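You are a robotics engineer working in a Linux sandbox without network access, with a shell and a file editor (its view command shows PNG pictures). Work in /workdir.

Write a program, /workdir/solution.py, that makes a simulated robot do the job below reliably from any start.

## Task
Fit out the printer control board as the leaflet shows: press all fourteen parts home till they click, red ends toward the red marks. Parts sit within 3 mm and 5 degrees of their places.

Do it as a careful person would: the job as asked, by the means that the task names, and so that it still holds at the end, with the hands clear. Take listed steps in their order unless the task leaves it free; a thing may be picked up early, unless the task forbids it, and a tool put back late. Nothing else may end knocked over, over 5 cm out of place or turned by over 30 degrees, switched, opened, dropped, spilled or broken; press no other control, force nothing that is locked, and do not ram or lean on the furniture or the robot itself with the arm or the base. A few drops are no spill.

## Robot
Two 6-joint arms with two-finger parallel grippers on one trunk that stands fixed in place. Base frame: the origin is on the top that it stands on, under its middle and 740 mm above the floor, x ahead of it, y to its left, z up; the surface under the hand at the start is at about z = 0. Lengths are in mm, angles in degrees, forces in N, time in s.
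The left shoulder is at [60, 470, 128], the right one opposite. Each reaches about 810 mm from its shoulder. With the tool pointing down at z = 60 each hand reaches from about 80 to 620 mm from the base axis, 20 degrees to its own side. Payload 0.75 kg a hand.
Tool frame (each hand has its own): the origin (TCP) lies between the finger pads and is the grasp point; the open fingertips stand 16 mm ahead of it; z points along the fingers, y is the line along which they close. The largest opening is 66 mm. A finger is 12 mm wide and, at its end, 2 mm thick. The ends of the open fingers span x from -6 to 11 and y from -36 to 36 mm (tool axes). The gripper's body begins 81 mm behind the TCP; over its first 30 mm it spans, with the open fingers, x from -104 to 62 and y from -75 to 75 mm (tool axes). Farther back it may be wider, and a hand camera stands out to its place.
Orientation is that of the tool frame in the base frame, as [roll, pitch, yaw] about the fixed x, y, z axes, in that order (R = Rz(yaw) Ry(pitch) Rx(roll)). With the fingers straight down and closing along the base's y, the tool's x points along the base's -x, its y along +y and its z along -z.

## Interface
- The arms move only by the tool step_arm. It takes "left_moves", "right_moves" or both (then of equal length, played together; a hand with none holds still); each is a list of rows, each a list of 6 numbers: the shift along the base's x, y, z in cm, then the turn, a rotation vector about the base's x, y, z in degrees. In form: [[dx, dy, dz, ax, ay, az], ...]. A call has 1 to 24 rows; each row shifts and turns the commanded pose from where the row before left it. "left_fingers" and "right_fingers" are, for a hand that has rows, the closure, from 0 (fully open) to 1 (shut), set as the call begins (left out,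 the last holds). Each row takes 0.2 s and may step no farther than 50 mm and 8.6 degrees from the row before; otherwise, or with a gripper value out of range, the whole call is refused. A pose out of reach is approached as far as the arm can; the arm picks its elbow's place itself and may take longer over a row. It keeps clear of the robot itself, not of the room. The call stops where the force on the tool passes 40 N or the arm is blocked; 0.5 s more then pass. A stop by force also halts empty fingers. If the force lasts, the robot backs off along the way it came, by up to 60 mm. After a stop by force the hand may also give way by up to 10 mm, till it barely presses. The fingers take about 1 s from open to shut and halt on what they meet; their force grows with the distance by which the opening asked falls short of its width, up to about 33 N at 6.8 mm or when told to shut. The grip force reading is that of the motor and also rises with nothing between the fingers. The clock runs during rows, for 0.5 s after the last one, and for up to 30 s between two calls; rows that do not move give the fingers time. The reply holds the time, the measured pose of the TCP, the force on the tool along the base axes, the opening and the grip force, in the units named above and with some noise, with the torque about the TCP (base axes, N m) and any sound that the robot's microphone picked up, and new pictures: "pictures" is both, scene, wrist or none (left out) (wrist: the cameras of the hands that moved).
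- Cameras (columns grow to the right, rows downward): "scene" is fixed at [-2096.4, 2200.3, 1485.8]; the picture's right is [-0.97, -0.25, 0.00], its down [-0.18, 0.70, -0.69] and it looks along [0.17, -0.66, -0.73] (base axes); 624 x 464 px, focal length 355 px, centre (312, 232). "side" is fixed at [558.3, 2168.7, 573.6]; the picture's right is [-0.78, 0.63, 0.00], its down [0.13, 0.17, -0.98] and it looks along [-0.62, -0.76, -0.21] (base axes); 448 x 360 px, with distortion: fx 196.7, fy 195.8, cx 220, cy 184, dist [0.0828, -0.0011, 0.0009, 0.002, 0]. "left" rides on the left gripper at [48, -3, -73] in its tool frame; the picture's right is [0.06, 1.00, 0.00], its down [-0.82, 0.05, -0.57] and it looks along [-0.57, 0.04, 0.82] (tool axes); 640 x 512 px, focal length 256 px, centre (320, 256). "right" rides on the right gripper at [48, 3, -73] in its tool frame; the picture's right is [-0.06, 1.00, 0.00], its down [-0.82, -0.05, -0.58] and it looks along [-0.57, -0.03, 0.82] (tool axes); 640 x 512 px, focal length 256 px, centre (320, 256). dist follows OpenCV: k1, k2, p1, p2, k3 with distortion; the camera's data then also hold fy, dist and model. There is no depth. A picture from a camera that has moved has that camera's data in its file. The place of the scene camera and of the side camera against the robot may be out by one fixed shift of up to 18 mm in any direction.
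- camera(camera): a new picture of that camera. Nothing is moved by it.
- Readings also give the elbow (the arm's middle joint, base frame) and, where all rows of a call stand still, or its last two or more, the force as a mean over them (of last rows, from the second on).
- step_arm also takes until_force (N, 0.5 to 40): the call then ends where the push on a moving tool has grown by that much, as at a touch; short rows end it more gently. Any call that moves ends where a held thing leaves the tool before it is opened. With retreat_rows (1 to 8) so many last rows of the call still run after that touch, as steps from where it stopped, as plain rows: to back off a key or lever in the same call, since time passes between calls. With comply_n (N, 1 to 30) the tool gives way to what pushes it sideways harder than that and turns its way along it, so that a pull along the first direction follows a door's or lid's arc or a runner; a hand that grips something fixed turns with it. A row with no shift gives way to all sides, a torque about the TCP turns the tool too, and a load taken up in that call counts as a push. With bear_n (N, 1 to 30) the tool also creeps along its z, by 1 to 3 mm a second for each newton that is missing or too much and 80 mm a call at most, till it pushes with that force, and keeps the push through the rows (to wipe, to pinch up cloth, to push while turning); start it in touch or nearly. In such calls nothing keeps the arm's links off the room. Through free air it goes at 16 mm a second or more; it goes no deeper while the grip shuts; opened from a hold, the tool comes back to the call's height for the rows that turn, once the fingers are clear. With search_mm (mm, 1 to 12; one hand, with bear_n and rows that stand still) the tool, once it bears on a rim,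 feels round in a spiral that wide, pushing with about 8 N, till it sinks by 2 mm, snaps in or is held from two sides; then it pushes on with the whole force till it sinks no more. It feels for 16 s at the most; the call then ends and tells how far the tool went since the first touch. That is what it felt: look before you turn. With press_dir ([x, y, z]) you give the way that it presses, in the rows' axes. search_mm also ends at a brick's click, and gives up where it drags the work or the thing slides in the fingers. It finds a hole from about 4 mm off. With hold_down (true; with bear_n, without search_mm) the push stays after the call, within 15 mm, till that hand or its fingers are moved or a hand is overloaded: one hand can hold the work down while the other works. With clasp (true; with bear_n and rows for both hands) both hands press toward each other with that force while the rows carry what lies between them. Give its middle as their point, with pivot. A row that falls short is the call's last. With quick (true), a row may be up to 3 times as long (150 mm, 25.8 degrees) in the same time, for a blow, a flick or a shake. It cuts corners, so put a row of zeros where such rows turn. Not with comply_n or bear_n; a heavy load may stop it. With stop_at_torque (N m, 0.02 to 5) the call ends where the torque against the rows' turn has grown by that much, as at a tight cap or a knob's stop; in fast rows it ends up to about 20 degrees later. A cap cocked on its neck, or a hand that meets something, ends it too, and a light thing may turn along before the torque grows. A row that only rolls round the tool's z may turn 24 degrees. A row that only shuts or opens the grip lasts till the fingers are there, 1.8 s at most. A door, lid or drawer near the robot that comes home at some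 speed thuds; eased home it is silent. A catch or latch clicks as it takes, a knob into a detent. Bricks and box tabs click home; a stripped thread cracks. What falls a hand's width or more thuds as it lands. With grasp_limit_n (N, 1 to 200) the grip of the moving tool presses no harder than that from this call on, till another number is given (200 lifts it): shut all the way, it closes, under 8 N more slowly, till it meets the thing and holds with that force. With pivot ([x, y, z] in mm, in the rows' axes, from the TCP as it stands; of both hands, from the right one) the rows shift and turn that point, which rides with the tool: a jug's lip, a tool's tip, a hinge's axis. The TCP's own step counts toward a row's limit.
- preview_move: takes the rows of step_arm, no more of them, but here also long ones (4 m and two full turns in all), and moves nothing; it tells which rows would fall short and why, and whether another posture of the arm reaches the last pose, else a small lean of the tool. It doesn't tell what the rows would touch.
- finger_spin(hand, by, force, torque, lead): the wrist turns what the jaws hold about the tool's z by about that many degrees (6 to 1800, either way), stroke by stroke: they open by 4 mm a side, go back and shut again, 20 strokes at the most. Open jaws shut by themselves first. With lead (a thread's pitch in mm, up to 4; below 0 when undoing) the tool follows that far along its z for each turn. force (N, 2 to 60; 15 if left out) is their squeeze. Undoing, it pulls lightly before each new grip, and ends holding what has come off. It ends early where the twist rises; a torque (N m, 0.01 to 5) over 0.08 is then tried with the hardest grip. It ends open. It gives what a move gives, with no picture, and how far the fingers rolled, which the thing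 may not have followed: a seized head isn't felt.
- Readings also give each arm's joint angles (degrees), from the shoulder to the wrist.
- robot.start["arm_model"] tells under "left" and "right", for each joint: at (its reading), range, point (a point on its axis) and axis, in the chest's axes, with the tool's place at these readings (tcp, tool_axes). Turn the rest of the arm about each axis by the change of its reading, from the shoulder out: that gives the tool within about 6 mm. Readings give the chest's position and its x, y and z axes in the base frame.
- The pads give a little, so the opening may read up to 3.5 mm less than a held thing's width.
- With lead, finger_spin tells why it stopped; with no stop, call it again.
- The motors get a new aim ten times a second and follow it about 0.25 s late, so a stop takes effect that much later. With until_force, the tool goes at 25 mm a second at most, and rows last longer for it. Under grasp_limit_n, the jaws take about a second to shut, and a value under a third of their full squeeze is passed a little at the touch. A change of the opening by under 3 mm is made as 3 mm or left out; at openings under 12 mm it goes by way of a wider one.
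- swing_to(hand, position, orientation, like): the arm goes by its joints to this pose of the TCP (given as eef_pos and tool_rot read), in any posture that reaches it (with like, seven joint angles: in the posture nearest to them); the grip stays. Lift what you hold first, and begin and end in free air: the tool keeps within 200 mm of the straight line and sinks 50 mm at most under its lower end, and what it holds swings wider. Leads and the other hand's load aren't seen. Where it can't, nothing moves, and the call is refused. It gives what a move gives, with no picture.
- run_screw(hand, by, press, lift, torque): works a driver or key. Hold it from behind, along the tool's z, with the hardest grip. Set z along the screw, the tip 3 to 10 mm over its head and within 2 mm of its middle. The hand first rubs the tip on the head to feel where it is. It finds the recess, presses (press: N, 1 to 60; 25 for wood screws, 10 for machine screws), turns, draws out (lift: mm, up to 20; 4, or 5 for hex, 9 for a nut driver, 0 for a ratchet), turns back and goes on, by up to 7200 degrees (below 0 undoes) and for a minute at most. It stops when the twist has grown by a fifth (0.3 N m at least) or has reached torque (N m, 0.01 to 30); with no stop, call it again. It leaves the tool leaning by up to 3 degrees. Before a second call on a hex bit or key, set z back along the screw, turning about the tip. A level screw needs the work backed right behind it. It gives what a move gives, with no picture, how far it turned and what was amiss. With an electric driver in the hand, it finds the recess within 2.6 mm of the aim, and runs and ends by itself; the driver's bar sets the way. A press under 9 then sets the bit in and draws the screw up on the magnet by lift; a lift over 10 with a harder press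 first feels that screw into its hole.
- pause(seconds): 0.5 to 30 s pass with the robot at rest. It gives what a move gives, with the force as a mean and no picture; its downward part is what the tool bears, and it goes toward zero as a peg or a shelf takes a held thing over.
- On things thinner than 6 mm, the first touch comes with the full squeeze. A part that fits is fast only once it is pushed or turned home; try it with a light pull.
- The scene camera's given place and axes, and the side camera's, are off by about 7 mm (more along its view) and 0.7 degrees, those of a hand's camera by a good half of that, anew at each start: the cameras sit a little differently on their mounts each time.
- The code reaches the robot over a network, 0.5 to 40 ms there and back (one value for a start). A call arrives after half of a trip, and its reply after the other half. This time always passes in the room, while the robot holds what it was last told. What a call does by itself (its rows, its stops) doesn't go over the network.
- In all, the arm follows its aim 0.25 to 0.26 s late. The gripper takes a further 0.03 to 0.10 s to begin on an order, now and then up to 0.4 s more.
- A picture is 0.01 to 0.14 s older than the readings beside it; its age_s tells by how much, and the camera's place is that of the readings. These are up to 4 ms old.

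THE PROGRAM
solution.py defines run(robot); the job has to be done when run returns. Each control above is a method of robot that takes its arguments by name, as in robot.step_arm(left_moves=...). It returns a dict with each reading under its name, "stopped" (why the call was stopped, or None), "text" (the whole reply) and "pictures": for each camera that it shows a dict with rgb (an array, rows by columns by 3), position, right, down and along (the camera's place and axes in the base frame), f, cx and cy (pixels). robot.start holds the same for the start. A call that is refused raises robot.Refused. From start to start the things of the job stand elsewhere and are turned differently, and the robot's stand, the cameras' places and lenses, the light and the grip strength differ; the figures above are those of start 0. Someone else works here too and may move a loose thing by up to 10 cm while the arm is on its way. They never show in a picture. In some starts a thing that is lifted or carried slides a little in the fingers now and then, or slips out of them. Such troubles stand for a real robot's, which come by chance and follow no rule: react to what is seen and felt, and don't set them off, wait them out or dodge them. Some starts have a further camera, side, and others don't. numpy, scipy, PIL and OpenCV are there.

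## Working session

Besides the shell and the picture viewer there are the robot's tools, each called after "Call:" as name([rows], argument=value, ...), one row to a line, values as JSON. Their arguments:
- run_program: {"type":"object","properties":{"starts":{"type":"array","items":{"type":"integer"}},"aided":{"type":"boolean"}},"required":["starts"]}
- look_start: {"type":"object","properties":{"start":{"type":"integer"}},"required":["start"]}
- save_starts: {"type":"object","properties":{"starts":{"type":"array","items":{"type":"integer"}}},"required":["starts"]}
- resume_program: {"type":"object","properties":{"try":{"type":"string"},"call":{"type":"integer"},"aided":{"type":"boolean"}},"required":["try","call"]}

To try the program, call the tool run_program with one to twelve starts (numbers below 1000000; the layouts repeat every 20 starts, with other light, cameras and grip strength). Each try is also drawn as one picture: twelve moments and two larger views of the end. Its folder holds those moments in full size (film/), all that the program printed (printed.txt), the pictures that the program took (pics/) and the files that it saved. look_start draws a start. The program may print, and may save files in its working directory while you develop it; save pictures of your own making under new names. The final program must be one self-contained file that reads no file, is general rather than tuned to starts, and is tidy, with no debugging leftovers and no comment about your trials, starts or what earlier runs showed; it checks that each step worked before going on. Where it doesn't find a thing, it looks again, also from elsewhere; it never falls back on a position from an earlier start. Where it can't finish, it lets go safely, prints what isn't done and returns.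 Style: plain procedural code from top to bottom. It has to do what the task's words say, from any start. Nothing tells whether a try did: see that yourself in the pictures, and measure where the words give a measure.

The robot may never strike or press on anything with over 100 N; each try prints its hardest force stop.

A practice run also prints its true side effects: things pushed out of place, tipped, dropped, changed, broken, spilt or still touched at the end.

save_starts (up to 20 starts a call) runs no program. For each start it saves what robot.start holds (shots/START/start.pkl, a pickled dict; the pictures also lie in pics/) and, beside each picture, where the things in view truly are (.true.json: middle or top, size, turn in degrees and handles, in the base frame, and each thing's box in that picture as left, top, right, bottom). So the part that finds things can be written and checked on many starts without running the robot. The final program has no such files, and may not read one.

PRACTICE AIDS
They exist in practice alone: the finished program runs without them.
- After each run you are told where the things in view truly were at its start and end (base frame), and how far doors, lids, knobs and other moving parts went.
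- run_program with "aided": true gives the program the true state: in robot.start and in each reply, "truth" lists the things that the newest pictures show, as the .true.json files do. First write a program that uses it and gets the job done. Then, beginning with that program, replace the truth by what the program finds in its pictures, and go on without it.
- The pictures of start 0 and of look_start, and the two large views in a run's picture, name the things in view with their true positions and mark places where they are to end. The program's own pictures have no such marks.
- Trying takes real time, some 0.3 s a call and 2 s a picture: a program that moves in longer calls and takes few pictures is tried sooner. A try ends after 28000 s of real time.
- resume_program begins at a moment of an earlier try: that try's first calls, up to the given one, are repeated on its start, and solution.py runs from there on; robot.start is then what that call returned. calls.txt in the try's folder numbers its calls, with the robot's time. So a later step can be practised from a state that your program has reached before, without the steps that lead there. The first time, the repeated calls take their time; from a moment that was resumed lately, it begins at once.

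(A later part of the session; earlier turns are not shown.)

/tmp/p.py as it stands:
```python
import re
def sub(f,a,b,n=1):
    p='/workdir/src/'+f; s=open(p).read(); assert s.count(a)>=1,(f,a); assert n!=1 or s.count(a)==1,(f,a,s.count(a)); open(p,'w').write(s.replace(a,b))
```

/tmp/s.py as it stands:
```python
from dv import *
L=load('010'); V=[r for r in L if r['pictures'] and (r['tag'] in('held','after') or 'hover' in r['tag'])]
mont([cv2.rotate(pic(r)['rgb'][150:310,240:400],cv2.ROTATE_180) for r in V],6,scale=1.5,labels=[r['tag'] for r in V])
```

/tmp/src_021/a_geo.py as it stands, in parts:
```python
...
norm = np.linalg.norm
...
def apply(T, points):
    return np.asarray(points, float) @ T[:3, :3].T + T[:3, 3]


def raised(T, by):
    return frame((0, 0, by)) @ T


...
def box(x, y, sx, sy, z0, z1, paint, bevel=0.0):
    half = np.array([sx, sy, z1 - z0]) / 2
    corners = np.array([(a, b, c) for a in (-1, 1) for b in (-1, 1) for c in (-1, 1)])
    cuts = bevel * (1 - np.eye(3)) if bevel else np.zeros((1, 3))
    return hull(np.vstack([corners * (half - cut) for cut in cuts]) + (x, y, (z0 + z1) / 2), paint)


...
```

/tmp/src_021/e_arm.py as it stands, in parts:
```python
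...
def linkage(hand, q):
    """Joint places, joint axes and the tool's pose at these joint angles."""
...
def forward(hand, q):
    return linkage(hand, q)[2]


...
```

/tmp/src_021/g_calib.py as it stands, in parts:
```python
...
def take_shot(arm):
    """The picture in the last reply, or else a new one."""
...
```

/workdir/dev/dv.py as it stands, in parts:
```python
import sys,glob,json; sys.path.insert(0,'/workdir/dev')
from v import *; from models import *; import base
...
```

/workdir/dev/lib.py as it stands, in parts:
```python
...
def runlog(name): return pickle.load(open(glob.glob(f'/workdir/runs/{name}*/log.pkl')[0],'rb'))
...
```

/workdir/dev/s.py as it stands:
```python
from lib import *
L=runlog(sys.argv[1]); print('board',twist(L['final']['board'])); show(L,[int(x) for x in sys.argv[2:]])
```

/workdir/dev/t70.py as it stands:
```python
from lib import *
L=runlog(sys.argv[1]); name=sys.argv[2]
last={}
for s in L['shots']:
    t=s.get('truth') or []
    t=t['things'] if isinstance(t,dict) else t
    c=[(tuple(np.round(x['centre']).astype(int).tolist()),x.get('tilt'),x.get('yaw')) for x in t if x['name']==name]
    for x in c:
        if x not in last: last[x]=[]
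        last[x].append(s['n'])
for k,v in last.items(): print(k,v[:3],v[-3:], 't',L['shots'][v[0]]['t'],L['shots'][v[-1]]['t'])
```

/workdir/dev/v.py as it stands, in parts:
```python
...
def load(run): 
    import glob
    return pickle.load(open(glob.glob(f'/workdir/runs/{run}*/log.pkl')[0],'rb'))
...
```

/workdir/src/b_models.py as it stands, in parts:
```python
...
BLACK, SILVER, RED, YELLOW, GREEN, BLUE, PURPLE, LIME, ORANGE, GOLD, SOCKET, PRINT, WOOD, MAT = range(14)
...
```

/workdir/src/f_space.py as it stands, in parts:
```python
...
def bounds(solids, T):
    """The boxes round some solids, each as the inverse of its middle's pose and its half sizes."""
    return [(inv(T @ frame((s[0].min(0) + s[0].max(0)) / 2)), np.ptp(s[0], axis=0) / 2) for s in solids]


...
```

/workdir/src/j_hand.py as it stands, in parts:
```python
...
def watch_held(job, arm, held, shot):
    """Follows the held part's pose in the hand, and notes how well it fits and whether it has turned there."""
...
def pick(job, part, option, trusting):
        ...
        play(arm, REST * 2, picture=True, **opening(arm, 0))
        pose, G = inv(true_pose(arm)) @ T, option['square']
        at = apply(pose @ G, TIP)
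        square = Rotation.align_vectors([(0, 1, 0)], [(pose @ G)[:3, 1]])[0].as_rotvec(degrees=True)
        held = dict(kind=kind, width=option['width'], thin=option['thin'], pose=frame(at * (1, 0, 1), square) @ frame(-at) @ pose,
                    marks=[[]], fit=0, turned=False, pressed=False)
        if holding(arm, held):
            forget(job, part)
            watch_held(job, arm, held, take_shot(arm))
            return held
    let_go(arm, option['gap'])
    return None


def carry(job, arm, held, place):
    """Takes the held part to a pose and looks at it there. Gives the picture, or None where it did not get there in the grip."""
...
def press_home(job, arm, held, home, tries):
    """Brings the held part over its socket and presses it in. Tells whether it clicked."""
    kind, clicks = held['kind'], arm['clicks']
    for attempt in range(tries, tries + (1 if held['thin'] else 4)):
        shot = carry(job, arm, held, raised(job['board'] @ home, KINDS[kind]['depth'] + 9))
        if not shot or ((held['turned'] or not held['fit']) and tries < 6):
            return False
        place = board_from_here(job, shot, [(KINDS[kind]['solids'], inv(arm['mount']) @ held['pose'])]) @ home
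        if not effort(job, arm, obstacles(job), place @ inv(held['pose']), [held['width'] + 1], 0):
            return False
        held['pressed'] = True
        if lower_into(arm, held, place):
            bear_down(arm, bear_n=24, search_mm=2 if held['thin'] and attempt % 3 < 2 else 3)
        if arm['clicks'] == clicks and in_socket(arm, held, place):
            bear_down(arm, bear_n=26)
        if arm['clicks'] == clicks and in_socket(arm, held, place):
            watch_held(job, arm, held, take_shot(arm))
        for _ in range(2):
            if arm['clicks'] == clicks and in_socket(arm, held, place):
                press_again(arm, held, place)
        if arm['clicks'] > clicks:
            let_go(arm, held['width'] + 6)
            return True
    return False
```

```bash
cd /workdir && cat > /tmp/e4.py <<'E'
exec(open('/tmp/p.py').read())
sub('j_hand.py',"""            watch_held(job, arm, held, take_shot(arm))
            return held
""","""            watch_held(job, arm, held, take_shot(arm))
            if not held['fit']:
                carry(job, arm, held, raised(T, 25))
            return held
""")
sub('j_hand.py',"and tries < 6):","and tries < 4):")
E
python3 /tmp/e4.py; dev/inc 021_start68 9 | head -50; cat dev/t_seated.py
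```

```text
[236/77] ==== 9 red fuse
[239/79] examine right red fuse L [ 94.8 -199.5 1.9] t12.1 -> red fuse L [ 94.4 -199.6 1.6] t12.9
[239/79] pick right w 19 gap 34 tilt 0 cost 7.5 [225. -30. 2.8] tip [ 0. -2.8 13.5]
[241/80] NOPICK [65.5, 65.5, 33.6, 33.6]
[243/82] examine right red fuse L [ 94.4 -199.6 1.6] t12.9 -> red fuse L [ 54.7 -157.2 2.4] t12.2
[243/82] pick right w 19 gap 34 tilt 47 cost 7.3 home tip [-0. 0.9 13.5]
[250/84] held fit 0.74 [] [-0.2 0. 0.1] tip [ 0. 1.4 12.7] gap 17.8
[252/85] held fit 0.74 match 0.79 [-0.3 -0.1 -0. ] tip [ 0. 1.1 12.8] gap 17.8
[252/85] BACK
[254/86] held fit 0.74 match 0.79 [-0. -0. -0.] tip [ 0. 1.1 12.8] gap 17.8
[261/88] examine right red fuse L [ 54.7 -157.2 2.4] t20.0 -> red fuse L [ 56.4 -156.3 2.4] t12.8
[261/88] pick right w 19 gap 34 tilt 47 cost 7.6 home tip [ 0. 0.9 13.5]
[267/90] held fit 0.75 [] [0. 0.1 0.1] tip [ 0. 1.5 11.9] gap 17.8
[269/91] held fit 0.75 match 0.79 turn 2 0.79 [-0.3 -0.1 -0. ] tip [ 0. 1.3 12. ] gap 17.8
[269/91] BACK
[271/92] held fit 0.77 match 0.79 [0.1 0.2 0.1] tip [-0. 1.4 12.1] gap 17.8
[278/94] examine right red fuse L [ 56.4 -156.3 2.4] t20.0 -> red fuse L [ 58.4 -156. 2.5] t12.4
[278/94] pick right w 19 gap 34 tilt 47 cost 7.7 home tip [ 0. 0.9 13.5]
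[286/96] held fit 0.68 [] [-0.1 0.1 0.1] tip [ 0.1 1.2 11.6] gap 17.8
[288/97] held fit 0.81 match 0.76 turn 2 0.77 [ 0. -0.1 2. ] tip [ 0.1 1.2 11.5] gap 17.8
[288/97] BACK
[290/98] held fit 0.83 match 0.78 [0. 0.2 0. ] tip [ 0. 1.3 11.6] gap 17.8
[296/100] examine right red fuse L [ 58.4 -156. 2.5] t20.0 -> red fuse L [ 59.9 -154.8 3.4] t12.1
[296/100] pick right w 19 gap 34 tilt 47 cost 7.8 home tip [ 0. 0.9 13.5]
[302/102] held fit 0.77 [] [-0. 0.1 0.1] tip [ 0. 1. 12.5] gap 17.8
[304/103] held fit 0.81 match 0.77 turn 2 0.79 [ 0. -0. 2.] tip [ 0.2 1. 12.5] gap 17.8
[315/103] press False 2 [-0. -0.7 8.2 -0.4 0.2 0.1] [-0.4 -5.6 3.6 -1.3 1.7 -2.3] 17.8 [-1.8 -5.6 0.5]
[315/103] BACK
[318/104] held fit 0.81 match 0.56 turn 10 0.63 [-2.9 -0.3 10. ] SLID TURNED tip [ 0.2 -1.6 13.7] gap 17.8
[325/106] examine right red fuse L [ 59.9 -154.8 3.4] t20.0 -> red fuse L [ 61.4 -154.9 2.1] t12.9
[325/106] pick right w 19 gap 34 tilt 16 cost 8.2 [225. 45. 2.8] tip [-0. -1.4 13.5]
[329/108] held fit 0.60 [] [-0.2 -0.3 -0. ] tip [-0.1 -1.5 13.5] gap 17.8
[331/109] held fit 0.64 match 0.64 [ 0.2 -0.3 -0. ] tip [-0. -1.8 13.4] gap 17.8
[342/111] examine left red fuse L [225. 45. 2.8] t20.0 -> red fuse L [225.2 43.5 3.6] t14.2
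[342/111] pick left w 19 gap 29 tilt 53 cost 6.3 home tip [ 0. 1.2 13.5]
[348/113] held fit 0.60 [] [-0.8 -0.2 0. ] tip [ 0. 1.5 13.3] gap 17.8
[350/114] held fit 0.61 match 0.63 turn 4 0.64 [ 0.1 0.1 -0.1] tip [ 0. 1.6 13.3] gap 17.8
[356/114] press True 2 [-0.6 0. 5.2 -0.2 0.1 -0. ] [ 1.1 -0. -1.1 -1.8 -1.5 -0.5] 17.8 [ 14.6 -11.2 5.3]
from lib import *
# true poses of the seated parts against their homes, per run
for name in sys.argv[1:]:
    L=runlog(name); B=L['final']['board']; rows=[]
    for i,(kind,home) in sorted(L['final']['seated'].items()):
        p=middle(kind,B@home); last=None
        for n,s in enumerate(L['shots']):
            if i not in s['state']['seated']: continue
            t=true_near(L,n,kind,p)
            if t and norm(np.array(t['centre'])-p)<13: last=t
        if last: rows.append((i,kind,np.array(last['centre'])-middle(kind,home),last))
    c=np.median([r[2] for r in rows],0); c[2]=20; out=[]
    for i,kind,d,t in rows:
        yaw=0 if kind=='knob' else (t['yaw']+90+180)%360-180 if kind in('display','processor','driver') else (t['yaw']+90+90)%180-90
        if norm(d-c)>1.8 or abs(yaw)>2 or t['tilt']>2: out.append(f"{i} {kind} {(d-c).round(0)} yaw {yaw} tilt {t['tilt']}")
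    print(name,len(L['final']['seated']),'seen',len(rows),*out,sep='  ')
```

```bash
cd /workdir && ./mk dev/z_log.py && wc -l solution.py
```

```text
1729 solution.py
1729 solution.py
```

Call:
run_program(starts=[70,75,66,68], aided=true)

```text
start 70: the program ran to its end; ended at 974 s after 313 calls; force stops 0; side effects: none; picture: runs/022_start70/film.png
truly, at the start (base frame, mm): stepper driver middle [296.0, 223.0, 14.0], turned -79.0 degrees; stepper driver middle [462.0, 174.0, 14.0], turned -78.0 degrees; stepper driver middle [417.0, 293.0, 14.0], turned 90.0 degrees; stepper driver middle [435.0, 22.0, 14.0], turned 10.0 degrees; plug-in relay middle [259.0, 284.0, 17.0], turned 172.0 degrees; yellow fuse middle [248.0, -202.0, 4.0], turned -123.0 degrees; plug-in relay middle [432.0, -24.0, 17.0], turned -67.0 degrees; terminal block middle [216.0, 66.0, 14.0], turned -41.0 degrees; terminal block middle [235.0, 105.0, 14.0], turned 53.0 degrees; terminal block middle [397.0, -257.0, 12.0], turned -25.0 degrees; display module middle [378.0, 197.0, 10.0], turned -179.0 degrees; menu knob middle [219.0, -2.0, 10.0], turned 72.0 degrees; scrap tray middle [350.0, 383.0, 13.0], turned -90.0 degrees; new gear middle [215.0, 452.0, 9.0], turned -90.0 degrees; leaflet middle [605.0, 51.0, 133.0], turned -89.0 degrees; worn gear middle [405.0, 538.0, 9.0], turned -90.0 degrees
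truly, at the end (base frame, mm): stepper driver middle [379.0, 8.0, 34.0], turned -90.0 degrees; stepper driver middle [379.0, 85.0, 34.0], turned -90.0 degrees; stepper driver middle [379.0, 47.0, 34.0], turned -90.0 degrees; stepper driver middle [379.0, 123.0, 34.0], turned -90.0 degrees; red fuse middle [341.0, 128.0, 31.0], turned 91.0 degrees; plug-in relay middle [303.0, 90.0, 37.0], turned 90.0 degrees; yellow fuse middle [307.0, 128.0, 31.0], turned -92.0 degrees; plug-in relay middle [335.0, 90.0, 37.0], turned -89.0 degrees; terminal block middle [347.0, -36.0, 33.0], turned -90.0 degrees; terminal block middle [385.0, -37.0, 33.0], turned 90.0 degrees; terminal block middle [309.0, -37.0, 33.0], turned -90.0 degrees; processor module middle [343.0, 22.0, 29.0], turned -90.0 degrees; display module middle [303.0, 39.0, 30.0], turned -90.0 degrees; scrap tray middle [350.0, 383.0, 13.0], turned -90.0 degrees; cooling fan middle [380.0, 688.0, 7.0], turned -90.0 degrees
All fourteen parts clicked home.
|6 stage
cpu 121 pics 102 seated 14

start 75: the program ran to its end; ended at 1115 s after 343 calls; force stops 0; side effects: none; picture: runs/022_start75/film.png
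truly, at the start (base frame, mm): stepper driver middle [378.0, 158.0, 14.0], turned -79.0 degrees; stepper driver middle [218.0, 133.0, 14.0], turned 33.0 degrees; stepper driver middle [322.0, 165.0, 14.0], turned 67.0 degrees; stepper driver middle [257.0, 135.0, 14.0], turned -179.0 degrees; red fuse middle [210.0, -29.0, 5.0], turned -3.0 degrees; plug-in relay middle [442.0, 252.0, 17.0], turned -57.0 degrees; plug-in relay middle [248.0, -62.0, 17.0], turned -60.0 degrees; terminal block middle [231.0, 30.0, 14.0], turned 58.0 degrees; processor module middle [442.0, -60.0, 9.0], turned -173.0 degrees; scrap tray middle [350.0, 283.0, 13.0], turned -90.0 degrees; worn gear middle [405.0, 438.0, 9.0], turned -90.0 degrees; leaflet middle [619.0, 468.0, 133.0], turned -90.0 degrees; leaflet middle [619.0, -52.0, 133.0], turned -90.0 degrees; cooling fan middle [380.0, 588.0, 7.0], turned -90.0 degrees
truly, at the end (base frame, mm): stepper driver middle [379.0, 23.0, 34.0], turned -90.0 degrees; stepper driver middle [379.0, -91.0, 34.0], turned -90.0 degrees; stepper driver middle [379.0, -53.0, 34.0], turned -90.0 degrees; stepper driver middle [379.0, -15.0, 34.0], turned -90.0 degrees; plug-in relay middle [303.0, -10.0, 37.0], turned -90.0 degrees; yellow fuse middle [307.0, 27.0, 31.0], turned 87.0 degrees; plug-in relay middle [335.0, -11.0, 37.0], turned -90.0 degrees; terminal block middle [347.0, -136.0, 33.0], turned -90.0 degrees; terminal block middle [309.0, -136.0, 33.0], turned -90.0 degrees; terminal block middle [385.0, -136.0, 33.0], turned -90.0 degrees; processor module middle [343.0, -78.0, 29.0], turned -90.0 degrees; display module middle [303.0, -60.0, 30.0], turned -89.0 degrees; menu knob middle [303.0, -104.0, 37.0], turned -99.0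 degrees; scrap tray middle [350.0, 283.0, 13.0], turned -90.0 degrees; leaflet middle [619.0, 468.0, 133.0], turned -90.0 degrees
All fourteen parts clicked home.
|1 stage |7 stage
cpu 148 pics 111 seated 14

start 66: the program ran to its end; ended at 2295 s after 646 calls; force stops 1, the hardest at 40 N; side effects: none; picture: runs/022_start66/film.png
truly, at the start (base frame, mm): stepper driver middle [225.0, 211.0, 14.0], turned -4.0 degrees; stepper driver middle [366.0, 128.0, 14.0], turned -137.0 degrees; stepper driver middle [212.0, 137.0, 14.0], turned -112.0 degrees; plug-in relay middle [322.0, 126.0, 17.0], turned -53.0 degrees; yellow fuse middle [337.0, 176.0, 5.0], turned 139.0 degrees; plug-in relay middle [482.0, 248.0, 15.0], turned -123.0 degrees; terminal block middle [212.0, -173.0, 17.0], turned -109.0 degrees; terminal block middle [380.0, -2.0, 14.0], turned -171.0 degrees; menu knob middle [418.0, -117.0, 10.0], turned 106.0 degrees; scrap tray middle [300.0, 333.0, 13.0], turned -90.0 degrees; worn gear middle [355.0, 488.0, 9.0], turned -90.0 degrees; leaflet middle [564.0, -40.0, 133.0], turned -90.0 degrees; leaflet middle [568.0, 518.0, 133.0], turned -90.0 degrees; cooling fan middle [330.0, 638.0, 7.0], turned -90.0 degrees
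truly, at the end (base frame, mm): stepper driver middle [329.0, -3.0, 34.0], turned -90.0 degrees; stepper driver middle [329.0, -41.0, 34.0], turned -90.0 degrees; stepper driver middle [329.0, 73.0, 34.0], turned -90.0 degrees; stepper driver middle [329.0, 35.0, 34.0], turned -90.0 degrees; red fuse middle [291.0, 77.0, 31.0], turned -90.0 degrees; plug-in relay middle [285.0, 40.0, 37.0], turned 90.0 degrees; yellow fuse middle [257.0, 77.0, 31.0], turned 90.0 degrees; plug-in relay middle [253.0, 40.0, 37.0], turned -90.0 degrees; terminal block middle [259.0, -86.0, 33.0], turned -90.0 degrees; terminal block middle [335.0, -86.0, 33.0], turned 90.0 degrees; terminal block middle [297.0, -86.0, 33.0], turned 90.0 degrees; processor module middle [293.0, -29.0, 29.0], turned -90.0 degrees; display module middle [253.0, -11.0, 29.0], turned -90.0 degrees; menu knob middle [253.0, -54.0, 37.0], turned 99.0 degrees; scrap tray middle [300.0, 333.0, 13.0], turned -90.0 degrees; cooling fan middle [330.0, 638.0, 7.0], turned -90.0 degrees
All fourteen parts clicked home.
|1 noclick |6 ROOM stage ROOM stage ROOM stage ROOM stage ROOM stage ROOM ROOM ROOM ROOM ROOM ROOM ROOM ROOM ROOM FAIL |7 ROOM stage ROOM ROOM ROOM ROOM ROOM ROOM ROOM ROOM ROOM ROOM ROOM ROOM ROOM FAIL |9 unfit unfit back unfit |6 unfit stage unfit nopick nopick nopick nopick nopick nopick stage |7 stage
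cpu 566 pics 239 seated 14

start 68: the program ran to its end; ended at 987 s after 314 calls; force stops 0; side effects: none; picture: runs/022_start68/film.png
truly, at the start (base frame, mm): stepper driver middle [516.0, 231.0, 12.0], turned 51.0 degrees; stepper driver middle [373.0, 190.0, 14.0], turned -156.0 degrees; stepper driver middle [248.0, 86.0, 14.0], turned -154.0 degrees; plug-in relay middle [339.0, 136.0, 10.0], turned -180.0 degrees; terminal block middle [311.0, -289.0, 12.0], turned 29.0 degrees; terminal block middle [463.0, -119.0, 14.0], turned 54.0 degrees; processor module middle [427.0, 233.0, 9.0], turned -106.0 degrees; display module middle [244.0, -62.0, 10.0], turned -20.0 degrees; scrap tray middle [350.0, 333.0, 13.0], turned -90.0 degrees; leaflet middle [623.0, -20.0, 133.0], turned -90.0 degrees; worn gear middle [405.0, 487.0, 9.0], turned -90.0 degrees
truly, at the end (base frame, mm): stepper driver middle [379.0, -42.0, 34.0], turned -90.0 degrees; stepper driver middle [379.0, 34.0, 34.0], turned -91.0 degrees; stepper driver middle [379.0, -3.0, 34.0], turned -90.0 degrees; plug-in relay middle [335.0, 40.0, 37.0], turned 88.0 degrees; yellow fuse middle [307.0, 78.0, 31.0], turned 91.0 degrees; plug-in relay middle [303.0, 40.0, 37.0], turned 89.0 degrees; terminal block middle [347.0, -87.0, 33.0], turned -90.0 degrees; terminal block middle [385.0, -87.0, 33.0], turned 90.0 degrees; terminal block middle [309.0, -87.0, 33.0], turned 90.0 degrees; processor module middle [343.0, -29.0, 28.0], turned -90.0 degrees; display module middle [303.0, -10.0, 29.0], turned -90.0 degrees; menu knob middle [303.0, -54.0, 37.0], turned 97.0 degrees; scrap tray middle [350.0, 333.0, 13.0], turned -90.0 degrees; cooling fan middle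 [380.0, 638.0, 7.0], turned -90.0 degrees; leaflet middle [619.0, 518.0, 133.0], turned -90.0 degrees
All fourteen parts clicked home.
|3 noclick |6 stage
cpu 129 pics 102 seated 14
```

```bash
cd /workdir && grep -v "held\|press" runs/022_start66/trace.txt | awk '/==== 6/{on=1} on' | cut -c1-150 | awk '{k=$0; sub(/^\[[0-9\/]*\]/,"",k); if(k==p) next; p=k; print}' | head -48; echo ...;  grep -v "held\|press" runs/022_start66/trace.txt | tail -42 | cut -c1-150
```

```text
[179/65] ==== 6 red fuse
[183/67] examine right red fuse L [ 120.9 -134.8    3.4] t12.8 -> red fuse L [ 120.8 -135.4    3.6] t13.5
[183/67] ROOM
[185/69] examine right terminal [  68.  -130.2   12.7] t11.1 -> terminal [  67.6 -130.2   12.9] t11.5
[185/69] pick right w 17 gap 32 tilt 0 cost 3.1 [ 180.  -120.    13.7] tip [ 0.  0. 14.]
[196/75] examine right red fuse L [ 120.8 -135.4    3.6] t13.5 -> red fuse L [ 120.8 -135.7    3.4] t13.1
[196/75] ROOM
[199/77] examine right terminal [ 180.  -120.    13.7] t20.0 -> terminal [ 179.  -120.6   14.8] t11.1
[199/77] pick right w 17 gap 32 tilt 0 cost 3.1 [ 90.  -90.   11.7] tip [ 0. -0. 14.]
[210/82] examine right red fuse L [ 120.8 -135.7    3.4] t13.1 -> red fuse L [ 120.7 -135.3    3.1] t13.4
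[210/82] ROOM
[212/84] examine right terminal [ 90.  -90.   11.7] t20.0 -> terminal [ 90.  -89.8  12.2] t11.7
[212/84] pick right w 17 gap 32 tilt 0 cost 3.1 [  60.  -150.    11.7] tip [ 0.  0. 14.]
[223/90] examine right red fuse L [ 120.7 -135.3    3.1] t13.4 -> red fuse L [ 120.7 -135.2    2.8] t13.5
[223/90] ROOM
[226/92] examine right terminal [  60.  -150.    11.7] t20.0 -> terminal [  60.  -150.4   12.8] t11.2
[226/92] pick right w 17 gap 32 tilt 0 cost 3.1 [ 60.  -90.   11.7] tip [-0. -0. 14.]
[238/98] examine right red fuse L [ 120.7 -135.2    2.8] t13.5 -> red fuse L [ 120.8 -135.2    2.7] t12.6
[238/98] ROOM
[240/100] examine right terminal [ 60.  -90.   11.7] t20.0 -> terminal [ 59.5 -90.9  13.2] t11.8
[240/100] pick right w 17 gap 32 tilt 0 cost 3.1 [180.   60.   13.7] tip [-0. -0. 14.]
[253/106] examine right red fuse L [ 120.8 -135.2    2.7] t12.6 -> red fuse L [ 120.8 -135.2    3.2] t13.4
[253/106] ROOM
[255/108] examine right red fuse L [ 120.8 -135.2    3.2] t13.4 -> red fuse L [ 120.7 -135.2    2.9] t13.5
[255/108] ROOM
[257/110] examine right red fuse L [ 120.7 -135.2    2.9] t13.5 -> red fuse L [ 120.7 -135.5    2.7] t13.3
[257/110] ROOM
[259/112] examine right red fuse L [ 120.7 -135.5    2.7] t13.3 -> red fuse L [ 120.6 -135.1    3.2] t13.4
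[259/112] ROOM
[261/114] examine right red fuse L [ 120.6 -135.1    3.2] t13.4 -> red fuse L [ 120.7 -135.4    3.1] t13.3
[261/114] ROOM
[263/116] examine right red fuse L [ 120.7 -135.4    3.1] t13.3 -> red fuse L [ 120.6 -135.     3.3] t13.5
[263/116] ROOM
[265/118] examine right red fuse L [ 120.6 -135.     3.3] t13.5 -> red fuse L [ 120.6 -135.3    2.6] t13.2
[265/118] ROOM
[267/120] examine right red fuse L [ 120.6 -135.3    2.6] t13.2 -> red fuse L [ 120.5 -135.     3.3] t13.5
[267/120] ROOM
[269/122] examine right red fuse L [ 120.5 -135.     3.3] t13.5 -> red fuse L [ 120.7 -135.3    3.2] t13.1
[269/122] ROOM
[269/122] ==== 7 yellow fuse
[273/124] examine left yellow fuse L [332.8 177.5   3.6] t13.0 -> yellow fuse L [332.8 177.7   5.7] t12.3
[273/124] ROOM
[275/126] examine left relay L [340.3 128.9   8.6] t5.8 -> relay [318.  126.8  18.2] t10.4
[275/126] pick left w 22 gap 37 tilt 0 cost 3.3 [240.  165.   16.5] tip [-0.  0. 16.]
[289/131] examine left yellow fuse L [332.8 177.7   5.7] t12.3 -> yellow fuse L [332.8 177.7   5.8] t12.0
[289/131] ROOM
[292/133] examine left yellow fuse L [332.8 177.7   5.8] t12.0 -> yellow fuse L [333.  178.    6.4] t12.0
[292/133] ROOM
...
[378/174] ==== 10 knob
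[382/176] examine right knob [ 416.2 -114.9    8.8] t12.0 -> knob [ 416.9 -115.     9.5] t13.3
[382/176] pick right w 18 gap 33 tilt 0 cost 0.0 home tip [-0.  0.  5.]
[394/179] ==== 11 terminal
[396/181] examine right terminal [180.   60.   13.7] t20.0 -> terminal [180.1  59.9  14.8] t10.3
[396/181] pick right w 17 gap 32 tilt 0 cost 0.1 home tip [-0.  0. 14.]
[413/184] ==== 12 terminal
[416/186] examine right terminal [378.2  -0.1  12.8] t11.3 -> terminal [376.8  -0.4  14.5] t11.3
[416/186] pick right w 17 gap 32 tilt 8 cost 0.3 home tip [-0. -0. 14.]
[437/189] ==== 13 terminal
[440/191] examine right terminal [ 207.6 -173.1   12.7] t7.8 -> terminal [ 210.4 -172.7   17.5] t11.2
[440/191] pick right w 17 gap 32 tilt 0 cost 0.3 home tip [ 0.  0. 14.]
[454/194] ==== 6 red fuse
[456/196] examine right red fuse L [ 120.7 -135.3    3.2] t13.1 -> red fuse L [ 120.9 -135.3    3. ] t13.3
[456/196] pick right w 19 gap 34 tilt 0 cost 7.0 [ 180.  -105.     4.2] tip [-0.  -2.8 13.5]
[472/202] examine left red fuse L [ 180.  -105.     4.2] t20.0 -> red fuse L [ 190.6 -106.6    3.4] t14.1
[472/202] pick left w 19 gap 34 tilt 50 cost 5.4 home tip [-0.   1.1 13.5]
[486/203]  NOPICK [33.7, 0.0, 34.0, 34.0]
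[488/205] examine left red fuse L [ 190.6 -106.6    3.4] t14.1 -> red fuse L [ 190.4 -106.4    3.2] t14.6
[488/205] pick left w 19 gap 34 tilt 47 cost 6.3 home tip [-0.   0.9 13.5]
[502/206]  NOPICK [34.0, 0.0, 34.0, 34.0]
[505/208] examine left red fuse L [ 190.4 -106.4    3.2] t14.6 -> red fuse L [ 190.4 -106.5    3.5] t14.6
[505/208] pick left w 19 gap 34 tilt 47 cost 6.7 home tip [-0.   0.9 13.5]
[519/209]  NOPICK [34.0, 0.0, 34.0, 34.0]
[523/211] examine left red fuse L [ 190.4 -106.5    3.5] t14.6 -> red fuse L [ 190.5 -106.8    3.1] t14.0
[523/211] pick left w 19 gap 34 tilt 47 cost 6.9 home tip [-0.   0.9 13.5]
[536/212]  NOPICK [34.0, 0.0, 34.0, 34.0]
[539/214] examine left red fuse L [ 190.5 -106.8    3.1] t14.0 -> red fuse L [ 190.6 -106.6    3.5] t14.5
[539/214] pick left w 19 gap 34 tilt 50 cost 5.2 home tip [ 0.   1.1 13.5]
[553/215]  NOPICK [34.0, 0.0, 34.0, 34.0]
[556/217] examine left red fuse L [ 190.6 -106.6    3.5] t14.5 -> red fuse L [ 190.5 -106.6    3.1] t14.9
[556/217] pick left w 19 gap 34 tilt 47 cost 5.9 home tip [ 0.   0.9 13.5]
[569/218]  NOPICK [34.0, 0.0, 34.0, 34.0]
[572/220] examine left red fuse L [ 190.5 -106.6    3.1] t14.9 -> red fuse L [ 190.8 -106.7    3.1] t14.3
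[572/220] pick right w 19 gap 34 tilt 0 cost 7.1 [165.   30.    4.2] tip [-0.  -2.8 13.5]
[592/225] examine left red fuse L [165.   30.    4.2] t20.0 -> red fuse L [165.6  29.2   2.9] t14.4
[592/225] pick left w 19 gap 34 tilt 50 cost 5.6 home tip [-0.   1.1 13.5]
[608/228] ==== 7 yellow fuse
[611/230] examine left yellow fuse L [332.9 178.    6.3] t12.3 -> yellow fuse L [332.9 177.9   4.9] t12.6
[611/230] pick left w 19 gap 34 tilt 0 cost 7.6 [165.   75.    4.2] tip [ 0.  -2.8 13.5]
[625/235] examine left yellow fuse L [165.   75.    4.2] t20.0 -> yellow fuse L [165.6  75.3   4.6] t12.3
[625/235] pick left w 19 gap 34 tilt 50 cost 3.6 home tip [ 0.   1.1 13.5]
```

```bash
cd /workdir && cat dev/plays.py; ./py dev/plays.py 022_start66 473 486; grep -A3 "454/194\|456/196\] pick" runs/022_start66/trace.txt | cut -c1-150; ./py dev/s.py 022_start66 198 199 200 202 203 206
```

```text
from lib import *
L=runlog(sys.argv[1]); a,b=int(sys.argv[2]),int(sys.argv[3])
for p in L['plays']:
    if a<=p['call']<=b:
        k=p['args']; h='left' if 'left_moves' in k else 'right'; r=p['reply']; rows=np.array(k[h+'_moves'])
        print(p['call'],h,len(rows),rows.sum(0)*[10,10,10,1,1,1],{x:y for x,y in k.items() if 'moves' not in x and x!='pictures'},'t',r['time'],np.array(r[h+'_eef_pos']),np.array(r[h+'_tool_rot']),'F',np.array(r[h+'_ft_force']),'gap',r[h+'_finger_gap'],(r['stopped'] or '')[:260] if len(sys.argv)>4 else '')
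473 left 24 [-47.   -28.84  33.58  15.38 -79.32 -33.2 ] {'left_fingers': 0.48484848484848486} t 1861.2 [ 167.5 -113.7  117. ] [-178.3   52.4  169.2] F [-0.3 -2.9  3.4] gap 33.7 
474 left 9 [ -1.37  -0.84 -81.95   0.16   0.49  -0.5 ] {'left_fingers': 0.48484848484848486} t 1862.1 [ 167.2 -114.3  104.5] [-178.4   52.4  169.1] F [ 0.4 -3.   3.5] gap 33.7 
475 left 3 [ -2.32   9.98 -74.65   0.58   0.96  -0.76] {} t 1863.0 [ 167.1 -114.4  104. ] [-178.5   52.4  169. ] F [-0.8 -3.7  4. ] gap 33.7 
476 left 3 [ -2.18  10.93 -73.37   0.53   1.    -0.78] {} t 1863.7 [ 167.  -114.4  103.5] [-178.5   52.4  168.9] F [-0.7 -2.   3. ] gap 33.7 
477 left 3 [ -2.02  10.66 -72.92   0.53   0.97  -0.69] {} t 1864.4 [ 166.9 -114.5  103.2] [-178.5   52.4  168.8] F [-0.8 -2.2  4. ] gap 33.7 
478 left 22 [  3.71   5.82 -81.14   0.02   1.21  -0.18] {} t 1866.3 [ 170.6 -107.4   78.9] [-178.8   51.8  168.7] F [-0.9 -6.8  1.6] gap 33.7 
479 left 3 [ -2.93  -0.37 -62.98   0.2    0.23  -0.53] {} t 1867.1 [ 170.7 -107.3   78.7] [-178.9   51.8  168.7] F [-0.5 -6.3  2.2] gap 33.7 
480 left 3 [ -5.73  -0.5  -62.32   0.11   0.27  -0.89] {} t 1867.8 [ 170.7 -107.2   78.5] [-178.9   51.8  168.6] F [-1.1 -5.8  2. ] gap 33.7 
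481 left 3 [ -5.71  -0.71 -62.17   0.11   0.26  -0.78] {} t 1868.5 [ 170.8 -107.2   78.7] [-179.    51.8  168.6] F [-0.4 -4.5  2. ] gap 33.7 
482 left 24 [ -3.59  -1.12 -33.93  -0.32   0.35  -0.59] {} t 1873.9 [ 170.5 -104.    70.2] [-179.7   51.4  167.9] F [-1.  -9.3  0. ] gap 33.7 
483 left 20 [ -3.09  -6.5  -24.1   -0.88   0.14  -0.41] {} t 1878.4 [ 170.8 -104.4   70.8] [-179.5   51.5  168. ] F [0.  4.1 0.7] gap 33.7 
484 left 2 [0. 0. 0. 0. 0. 0.] {'left_fingers': 1.0} t 1879.7 [ 170.7 -104.6   71. ] [-179.7   51.4  167.7] F [ 1.9 10.2 -1.1] gap 0.0 
485 left 2 [0. 0. 0. 0. 0. 0.] {'left_fingers': 0.48484848484848486} t 1881.0 [ 170.8 -104.8   71.1] [-179.5   51.4  167.9] F [-0.5 -1.9  0.1] gap 34.0 
486 left 9 [  6.93  12.14 108.14  -1.35   0.26   1.06] {} t 1883.4 [176.9 -97.5 164. ] [-179.6   51.1  168.6] F [ 0.3  0.7 -6.2] gap 34.0 
[454/194] ==== 6 red fuse
[456/196] examine right red fuse L [ 120.7 -135.3    3.2] t13.1 -> red fuse L [ 120.9 -135.3    3. ] t13.3
[456/196] pick right w 19 gap 34 tilt 0 cost 7.0 [ 180.  -105.     4.2] tip [-0.  -2.8 13.5]
[461/198]   held fit 0.00 [] [-0.  0.  0.]   tip [-0.  -1.5 13.4] gap 17.7
[462/199]   held fit 0.00 match 0.56  [-0.3 -0.1  0. ]   tip [-0.  -1.6 13.7] gap 17.7
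[464/200]   held fit 0.00 match 0.34 turn 15 0.36 [-0.  0.  0.]   tip [-0.  -1.6 13.7] gap 17.7
board [292.51  -1.26  19.48   0.19  -0.11   0.64]
198 red fuse mine [ 122.4 -130.4    3.2] tilt 90 true-mine [-5.4  4.4 -0.2] tilt 90 yaw 59.0
199 red fuse mine [ 121.  -135.7   28.4] tilt 90 true-mine [-6.   3.7 -0.4] tilt 90 yaw 59.0
200 red fuse mine [ 180.6 -106.7   23.6] tilt 90 true-mine [10.4 -1.3 -0.6] tilt 90 yaw -101.0
```

View /tmp/a.png

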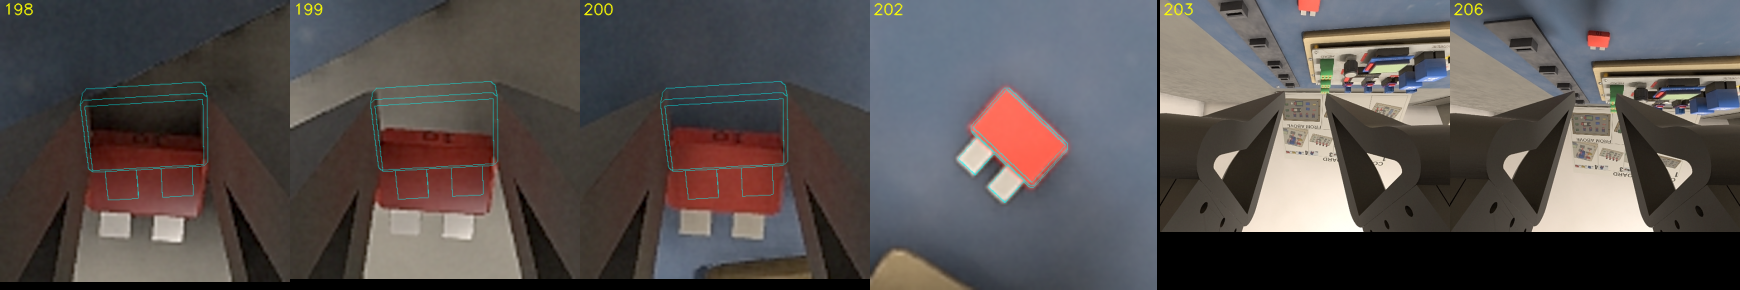

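```bash
cd /workdir && cat > dev/t_mast.py <<'E'
from lib import *
B=bounds([box(0, 0, 100, 100, 0, 80, BLACK), box(-40, 0, 130, 50, 80, 400, BLACK)], np.eye(4)); 
def dist(P):
    return min(norm(np.maximum(abs(apply(b[0],P))-b[1],0),axis=1).min() for b in B)
ok=[];bad=[]
for name in sys.argv[1:]:
    try: L=runlog(name)
    except Exception: continue
    for m in L['moves']:
        if not m['ok']: continue
        e=norm(forward(m['hand'],m['q'])[:3,3]-forward(m['hand'],m['path'][-1])[:3,3])
        pl,ax,T=linkage(m['hand'],m['path'][-1]); d=dist(np.linspace(pl[2],pl[4],16))
        if e>14: bad.append((name,m['call'],m['hand'],round(e),round(d),pl[4].round(),T[:3,3].round(),m['path'][-1].round()))
        elif d<45: ok.append((round(d),name,m['call'],m['hand'],round(e),pl[4].round()))
last=None
for b in bad:
    if not last or b[0]!=last[0] or b[1]>last[1]+20: print(*b)
    last=b
ok.sort(key=lambda o:o[0]); print(len(ok)); seen=set()
for o in ok:
    if (o[1],o[3]) not in seen and len(seen)<14: seen.add((o[1],o[3])); print(*o)
E
./py dev/t_mast.py $(cd runs; ls -d 01[6-9]_start* 02*_start*)
```

```text
016_start25 248 right 200 140 [182.  29. 208.] [321.  37.  64.] [ 76.  39.  73. -49.  63. -84.]
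018_start44 220 left 16 114 [112. 122. 144.] [217.  12.  15.] [ -82.   22.  120.  103.   27. -130.]
018_start47 291 left 15 245 [252. 175. 137.] [227.  15.  21.] [ -57.   24.  120. -104.   34.  134.]
018_start48 244 right 193 109 [ -24. -134.  246.] [  68. -182.   75.] [104.   8. 117. -23.  78. -33.]
021_start69 281 left 101 374 [498. 131. 215.] [361. 133.  69.] [-38.  48.  56. -26. 111. -38.]
021_start71 145 left 15 81 [118. -92. 279.] [160. -87.  84.] [-84.  49.  42.  12.  90. -97.]
022_start66 474 left 72 0 [ 13. -78. 155.] [ 166. -115.   32.] [ -95.   51.   61.   56.   70. -104.]
62
20 021_start75 315 right 0 [ 43.  97. 225.]
28 017_start41 200 left 1 [  52. -102.  226.]
29 021_start65 229 left 2 [ 53. -94. 233.]
29 022_start70 266 right 3 [ 53.  99. 237.]
30 016_start29 337 right 2 [ 54.  88. 275.]
32 018_start48 262 left 1 [ 57. -92. 156.]
34 022_start75 227 right 2 [ 59.  98. 224.]
35 017_start36 315 right 1 [ 60.  67. 141.]
35 020_start61 263 left 1 [ 60. -91. 160.]
36 017_start41 287 right 1 [ 61.  70. 170.]
37 016_start28 256 left 2 [ 63. -74. 164.]
38 020_start60 169 left 3 [ 64. -95. 230.]
39 016_start25 359 right 2 [ 65.  77. 270.]
40 017_start39 287 right 1 [ 66.  92. 155.]
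```

```bash
cd /workdir && cat > /tmp/q.py <<'E'
import sys; sys.path.insert(0,'/workdir/dev')
from lib import *
for name,call in (('016_start25',248),('018_start48',244),('021_start69',281),('022_start66',474)):
    L=runlog(name); m=[m for m in L['moves'] if m['call']==call][0]
    print(name,'q0',m['q0'].round(),'to',m['path'][-1].round(),'got',m['q'].round(),'n',len(m['path']),'dt',round(m['t']-m['t0'],1),'minq5',m['path'][:,4].min().round())
    p=[p for p in L['plays'] if p['call']==call][0]; print('   ',[l[:200] for l in p['reply']['text'].split('\n') if not any(l.startswith(k) for k in ('left_','right_','time','chest'))], [p['reply'][h+'_eef_pos'] for h in ('left','right')])
    print('   ',[l[:110] for l in open(f'/workdir/runs/{name}/trace.txt') if l[0]=='[' and abs(int(l[1:l.index('/')])-call)<5])
E
./py /tmp/q.py
```

```text
016_start25 q0 [  20.   48.   67.   16.  107. -158.] to [ 76.  39.  73. -49.  63. -84.] got [  39.   25.   85.   16.   83. -159.] n 38 dt 6.9 minq5 63.0
    ["right joints allow a turn about the tool's z of: [330.0, -10.0]"] [[207.0, 392.3, 235.1], [351.2, -158.8, 89.0]]
    ['[246/87]   held fit 0.00 [] [-0.  0.  0.]   tip [ 0.   1.4 13. ] gap 17.9\n', '[248/88]   held fit 0.00 match 0.53 turn 6 [-0.3 -0.1  6. ]  TURNED tip [ 0.   1.1 13.1] gap 17.9\n', '[248/88]   BACK\n', '[250/89]   held fit 0.00 match 0.78 turn 0 [-0.  0. -0.]  TURNED tip [ 0.   1.1 13.1] gap 17.9\n']
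018_start48 q0 [ 81.  47.  58. -51.  73. -79.] to [104.   8. 117. -23.  78. -33.] got [ 91.  25.  85. -37.  79. -58.] n 21 dt 4.3 minq5 74.0
    ["right hand out of reach, approached as far as the arm can: row 11 (row 11: the arm would meet the robot's body; short by 15.0 mm and 1.0 degrees)", "right joints allow a turn about the tool's z of: [230.0, 0.0]", 'head pan, tilt: [2.6, 55.6]'] [[216.3, 393.3, 239.4], [167.4, -20.7, 113.2]]
    ['[241/84]   press True [-0.2 -0.1  7.1 -0.3  0.  -0.1] [ 0.6 -2.   0.2 -3.1 -1.8  0.5] 17.9\n', '[243/84] ==== 9 red fuse\n', '[245/86] examine right red fuse L [  95.  -200.5    2.1] t13.2 -> red fuse L [  93.7 -199.3    0.9] t9.0\n', '[245/86] pick right w 19 gap 34 tilt 0 cost 7.6 [225.  -45.    2.8] tip [ 0.  -2.7 13.5]\n']
021_start69 q0 [ -87.   27.  109.   65.   57. -123.] to [-38.  48.  56. -26. 111. -38.] got [-38.  44.  43. -28. 126. -47.] n 36 dt 6.9 minq5 57.0
    ['left hand out of reach, approached as far as the arm can: row 4 (row 4: joint 5 at its end (1 is at the shoulder); short by 5.0 mm and 2.0 degrees)', "left joints allow a turn about the tool's z of: [220.0, -120.0]"] [[359.5, 134.2, 169.6], [221.2, -410.7, 234.7]]
    ['[279/87]   held fit 0.83 [] [-0.4  0.1  0.1]   tip [-0.   1.5 12.9] gap 17.8\n', '[281/88]   held fit 0.85 match 0.74 turn 4 0.79 [0.2 0.  4. ]  TURNED tip [ 0.2  1.7 12.8] gap 17.8\n', '[281/88]   BACK\n', '[283/89]   held fit 0.85 match 0.74 turn -4 0.79 [-0.3 -0.1 -4. ]  TURNED tip [ 0.2  1.4 12.9] gap 17.8\n']
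022_start66 q0 [-66.  47.  49. -26.  82. -93.] to [ -95.   51.   61.   56.   70. -104.] got [-95.  46.  56.  54.  76. -97.] n 30 dt 8.2 minq5 70.0
    ["left hand out of reach, approached as far as the arm can: row 2 (row 2: the arm would meet the robot's body; short by 14.0 mm and 0.0 degrees)", "left joints allow a turn about the tool's z of: [40.0, -70.0]", 'stops so far: 1, the hardest at 40 N'] [[167.2, -114.3, 104.5], [215.1, -402.6, 237.5]]
    ['[472/202] examine left red fuse L [ 180.  -105.     4.2] t20.0 -> red fuse L [ 190.6 -106.6    3.4] t14.1\n', '[472/202] pick left w 19 gap 34 tilt 50 cost 5.4 home tip [-0.   1.1 13.5]\n']
```

```bash
cd /workdir && cat > /tmp/q.py <<'E'
import sys; sys.path.insert(0,'/workdir/dev')
from lib import *
import re
for name in sys.argv[1:]:
    try: L=runlog(name)
    except Exception: continue
    out=[]
    for p in L['plays']:
        m=re.search(r'out of reach.*?\(row \d+: (.*?)[;(].*?short by ([\d.]+) mm and ([\d.]+)',p['reply']['text'])
        if m:
            mv=[x for x in L['moves'] if x['call']>=p['call']][:1]; mv=mv[0] if mv else None
            out.append(f"{p['call']}:{m[1][-14:].strip()} {m[2]}/{m[3]} e{norm(forward(mv['hand'],mv['q'])[:3,3]-forward(mv['hand'],mv['path'][-1])[:3,3]):.0f} q5max {mv['path'][:,4].max():.0f} q6 {abs(mv['path'][:,5]).max():.0f}")
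    if out: print(name,len(out),out[:4])
E
./py /tmp/q.py $(cd runs; ls -d 01[6-9]_start* 02*_start*)
```

```text
016_start25 2 ['247:5 at its end 12.0/0.0 e200 q5max 128 q6 157', '249:6 at its end 11.0/4.0 e230 q5max 124 q6 159']
018_start47 1 ['292:m this posture 0.0/3.0 e6 q5max 36 q6 132']
018_start48 1 ["244:e robot's body 15.0/1.0 e193 q5max 83 q6 83"]
021_start68 1 ['321:6 at its end 3.0/0.0 e5 q5max 56 q6 178']
021_start69 2 ['281:5 at its end 5.0/2.0 e101 q5max 127 q6 121', '296:5 at its end 5.0/2.0 e101 q5max 127 q6 121']
022_start66 48 ["474:e robot's body 14.0/0.0 e72 q5max 93 q6 104", "475:e robot's body 38.0/1.0 e72 q5max 69 q6 105", "476:e robot's body 37.0/1.0 e71 q5max 69 q6 105", "477:e robot's body 36.0/1.0 e71 q5max 69 q6 105"]
```

```bash
cd /workdir && ./py -c "
import pickle
s=pickle.load(open('shots/0/start.pkl','rb'))
print([(j['at'],j['range']) for j in s['arm_model']['left']['joints']] if 'joints' in s['arm_model']['left'] else s['arm_model']['left'])
" | cut -c1-900; ./py dev/plays.py 021_start69 279 284; ./py dev/plays.py 018_start48 243 248
```

```text
{'at': [39.2, 1.84, 0.0, 88.22, 0.01, 90.66, 39.08], 'range': [[-175.0, 175.0], [-104.0, 70.0], [0.0, 0.0], [2.0, 178.0], [-175.0, 175.0], [-105.0, 126.0], [-175.0, 175.0]], 'point': [[60.0, 470.0, -48.0], [60.0, 470.0, 0.0], [60.0, 470.0, 0.0], [113.6, 426.3, 298.0], [268.6, 299.9, 297.7], [346.1, 236.7, 297.6], [345.1, 237.5, 192.9]], 'axis': [[0.0, 0.0, -1.0], [0.632, 0.775, 0.0], [0.0, 0.0, 0.0], [0.632, 0.775, 0.0], [-0.775, 0.632, 0.0011], [0.632, 0.775, -0.0001], [0.0099, -0.0079, 0.9999]], 'slides': [False, False, False, False, False, False, False], 'tcp': [344.2, 238.3, 97.9], 'tool_axes': [[-1.0, 0.0011, 0.0091], [0.0012, 1.0, 0.0078], [-0.0091, 0.0078, -0.9999]]}
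279 left 2 [0. 0. 0. 0. 0. 0.] {'left_fingers': 1.0} t 924.9 [234.6  55.   22.7] [177.6  50.3 170.4] F [0.2 6.2 3.9] gap 17.8 
280 left 24 [ 91.16  59.51 122.71   4.59  70.85  29.93] {} t 930.4 [325.1 112.7 141.1] [ 163.2  -21.6 -169.2] F [-11.6  13.   -4.1] gap 17.8 
281 left 15 [ 37.    21.52 -75.14 -16.03  19.94  -2.98] {} t 931.8 [359.5 134.2 169.6] [178.4 -41.6 179.6] F [-15.9  12.4  -5.1] gap 17.8 
282 left 24 [-134.88  -66.55 -114.41   16.57  -93.92  -30.31] {} t 938.5 [224.7  68.1  60.9] [174.9  55.4 167.8] F [-0.2 -3.   3.5] gap 17.8 
283 left 4 [  0.21  -0.11 -12.71  -0.05  -0.1   -0.  ] {} t 939.8 [224.7  67.1  46.7] [174.8  55.5 167.6] F [-0.5 -3.4  3.8] gap 17.8 
284 left 8 [ 11.8  -12.36 -18.67  -0.83   5.12   0.62] {} t 943.2 [235.4  59.5  25.9] [176.7  50.8 169.5] F [-1.6 10.4  2.9] gap 17.8 
243 right 8 [ 0.18  0.45 47.12  1.86 -0.29 -0.23] {} t 840.4 [298.   75.5  76.5] [-173.8  -48.3   -7.6] F [ 1.2 -0.1 -6.6] gap 24.8 
244 right 24 [-231.18 -261.18  -37.24   -0.4    19.98  -26.63] {'right_fingers': 0.0} t 844.7 [167.4 -20.7 113.2] [-170.1  -35.4  -23.6] F [ 5.1 16.9 -2.2] gap 66.0 
245 right 21 [  28.79 -188.65   -9.28   12.     25.22   -4.66] {'right_fingers': 0.0} t 849.6 [ 186.6 -209.1  122.7] [-167.7   -6.7  -29.9] F [-0.6  1.2  4.7] gap 66.0 
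246 right 23 [-89.04  -0.81 -79.94  -0.5   14.44 -81.04] {'right_fingers': 0.48484848484848486} t 856.8 [  99.2 -209.3   42.7] [-177.6   -2.4 -111.4] F [0.6 1.6 5.1] gap 34.0 
247 right 2 [ -0.     2.19 -12.58   0.97  -0.08   0.31] {} t 857.8 [  99.1 -207.2   30.1] [-177.8   -1.9 -111.1] F [0.1 0.5 5.6] gap 34.0 
248 right 5 [ -0.17   0.39 -12.09   0.24   0.24   0.63] {} t 859.3 [  98.7 -206.2   18.7] [-178.    -1.5 -110.6] F [-0.4  2.2  4.9] gap 34.0 
```

```bash
cd /workdir && ./py dev/plays.py 022_start66 457 462; ./py dev/t70.py 022_start66 'red fuse' | head -5;  ./py dev/s.py 022_start66 196 197
```

```text
457 right 24 [-33.55 -28.6  -50.    37.51  -4.73 108.84] {'right_fingers': 0.48484848484848486} t 1809.0 [ 123.  -135.6   33.1] [179.6   0.2 -25.4] F [0.7 1.1 5.2] gap 34.3 
458 right 1 [0. 0. 0. 0. 0. 0.] {'right_fingers': 0.48484848484848486} t 1809.8 [ 123.  -135.7   32.9] [179.6   0.2 -25.4] F [0.8 0.9 3.8] gap 34.3 
459 right 5 [ -0.54  -0.14 -12.34   0.19   0.09   0.19] {} t 1811.5 [ 122.7 -136.    21.1] [179.6   0.2 -25.4] F [0.6 0.9 4.9] gap 34.3 
460 right 5 [ 0.71 -0.35 -4.78  0.07 -0.05 -0.12] {} t 1813.0 [ 123.  -135.5   19.8] [-179.9    0.3  -25.3] F [-0.6 -0.7 20.6] gap 33.3 
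461 right 2 [0. 0. 0. 0. 0. 0.] {'right_fingers': 1.0} t 1814.3 [ 124.4 -131.8   19.6] [-178.8    0.4  -25.2] F [ 1.   4.8 10.2] gap 17.7 
462 right 15 [ 0.08 -0.01 28.28  0.01  0.04 -0.13] {} t 1817.9 [ 123.1 -137.    44.7] [-180.     0.3  -25.1] F [0.6 1.2 5.3] gap 17.7 
((122, -135, 3), 90, 67.0) [5, 8, 9] [195, 196, 197] t 37.2 1809.8
((117, -126, 3), 90, 59.0) [198] [198] t 1814.3 1814.3
((115, -132, 28), 90, 59.0) [199] [199] t 1817.9 1817.9
((191, -108, 23), 90, -101.0) [200] [200] t 1827.1 1827.1
((192, -107, 5), 90, -101.0) [201, 202, 203] [220, 221, 222] t 1849.5 2113.2
board [292.51  -1.26  19.48   0.19  -0.11   0.64]
```

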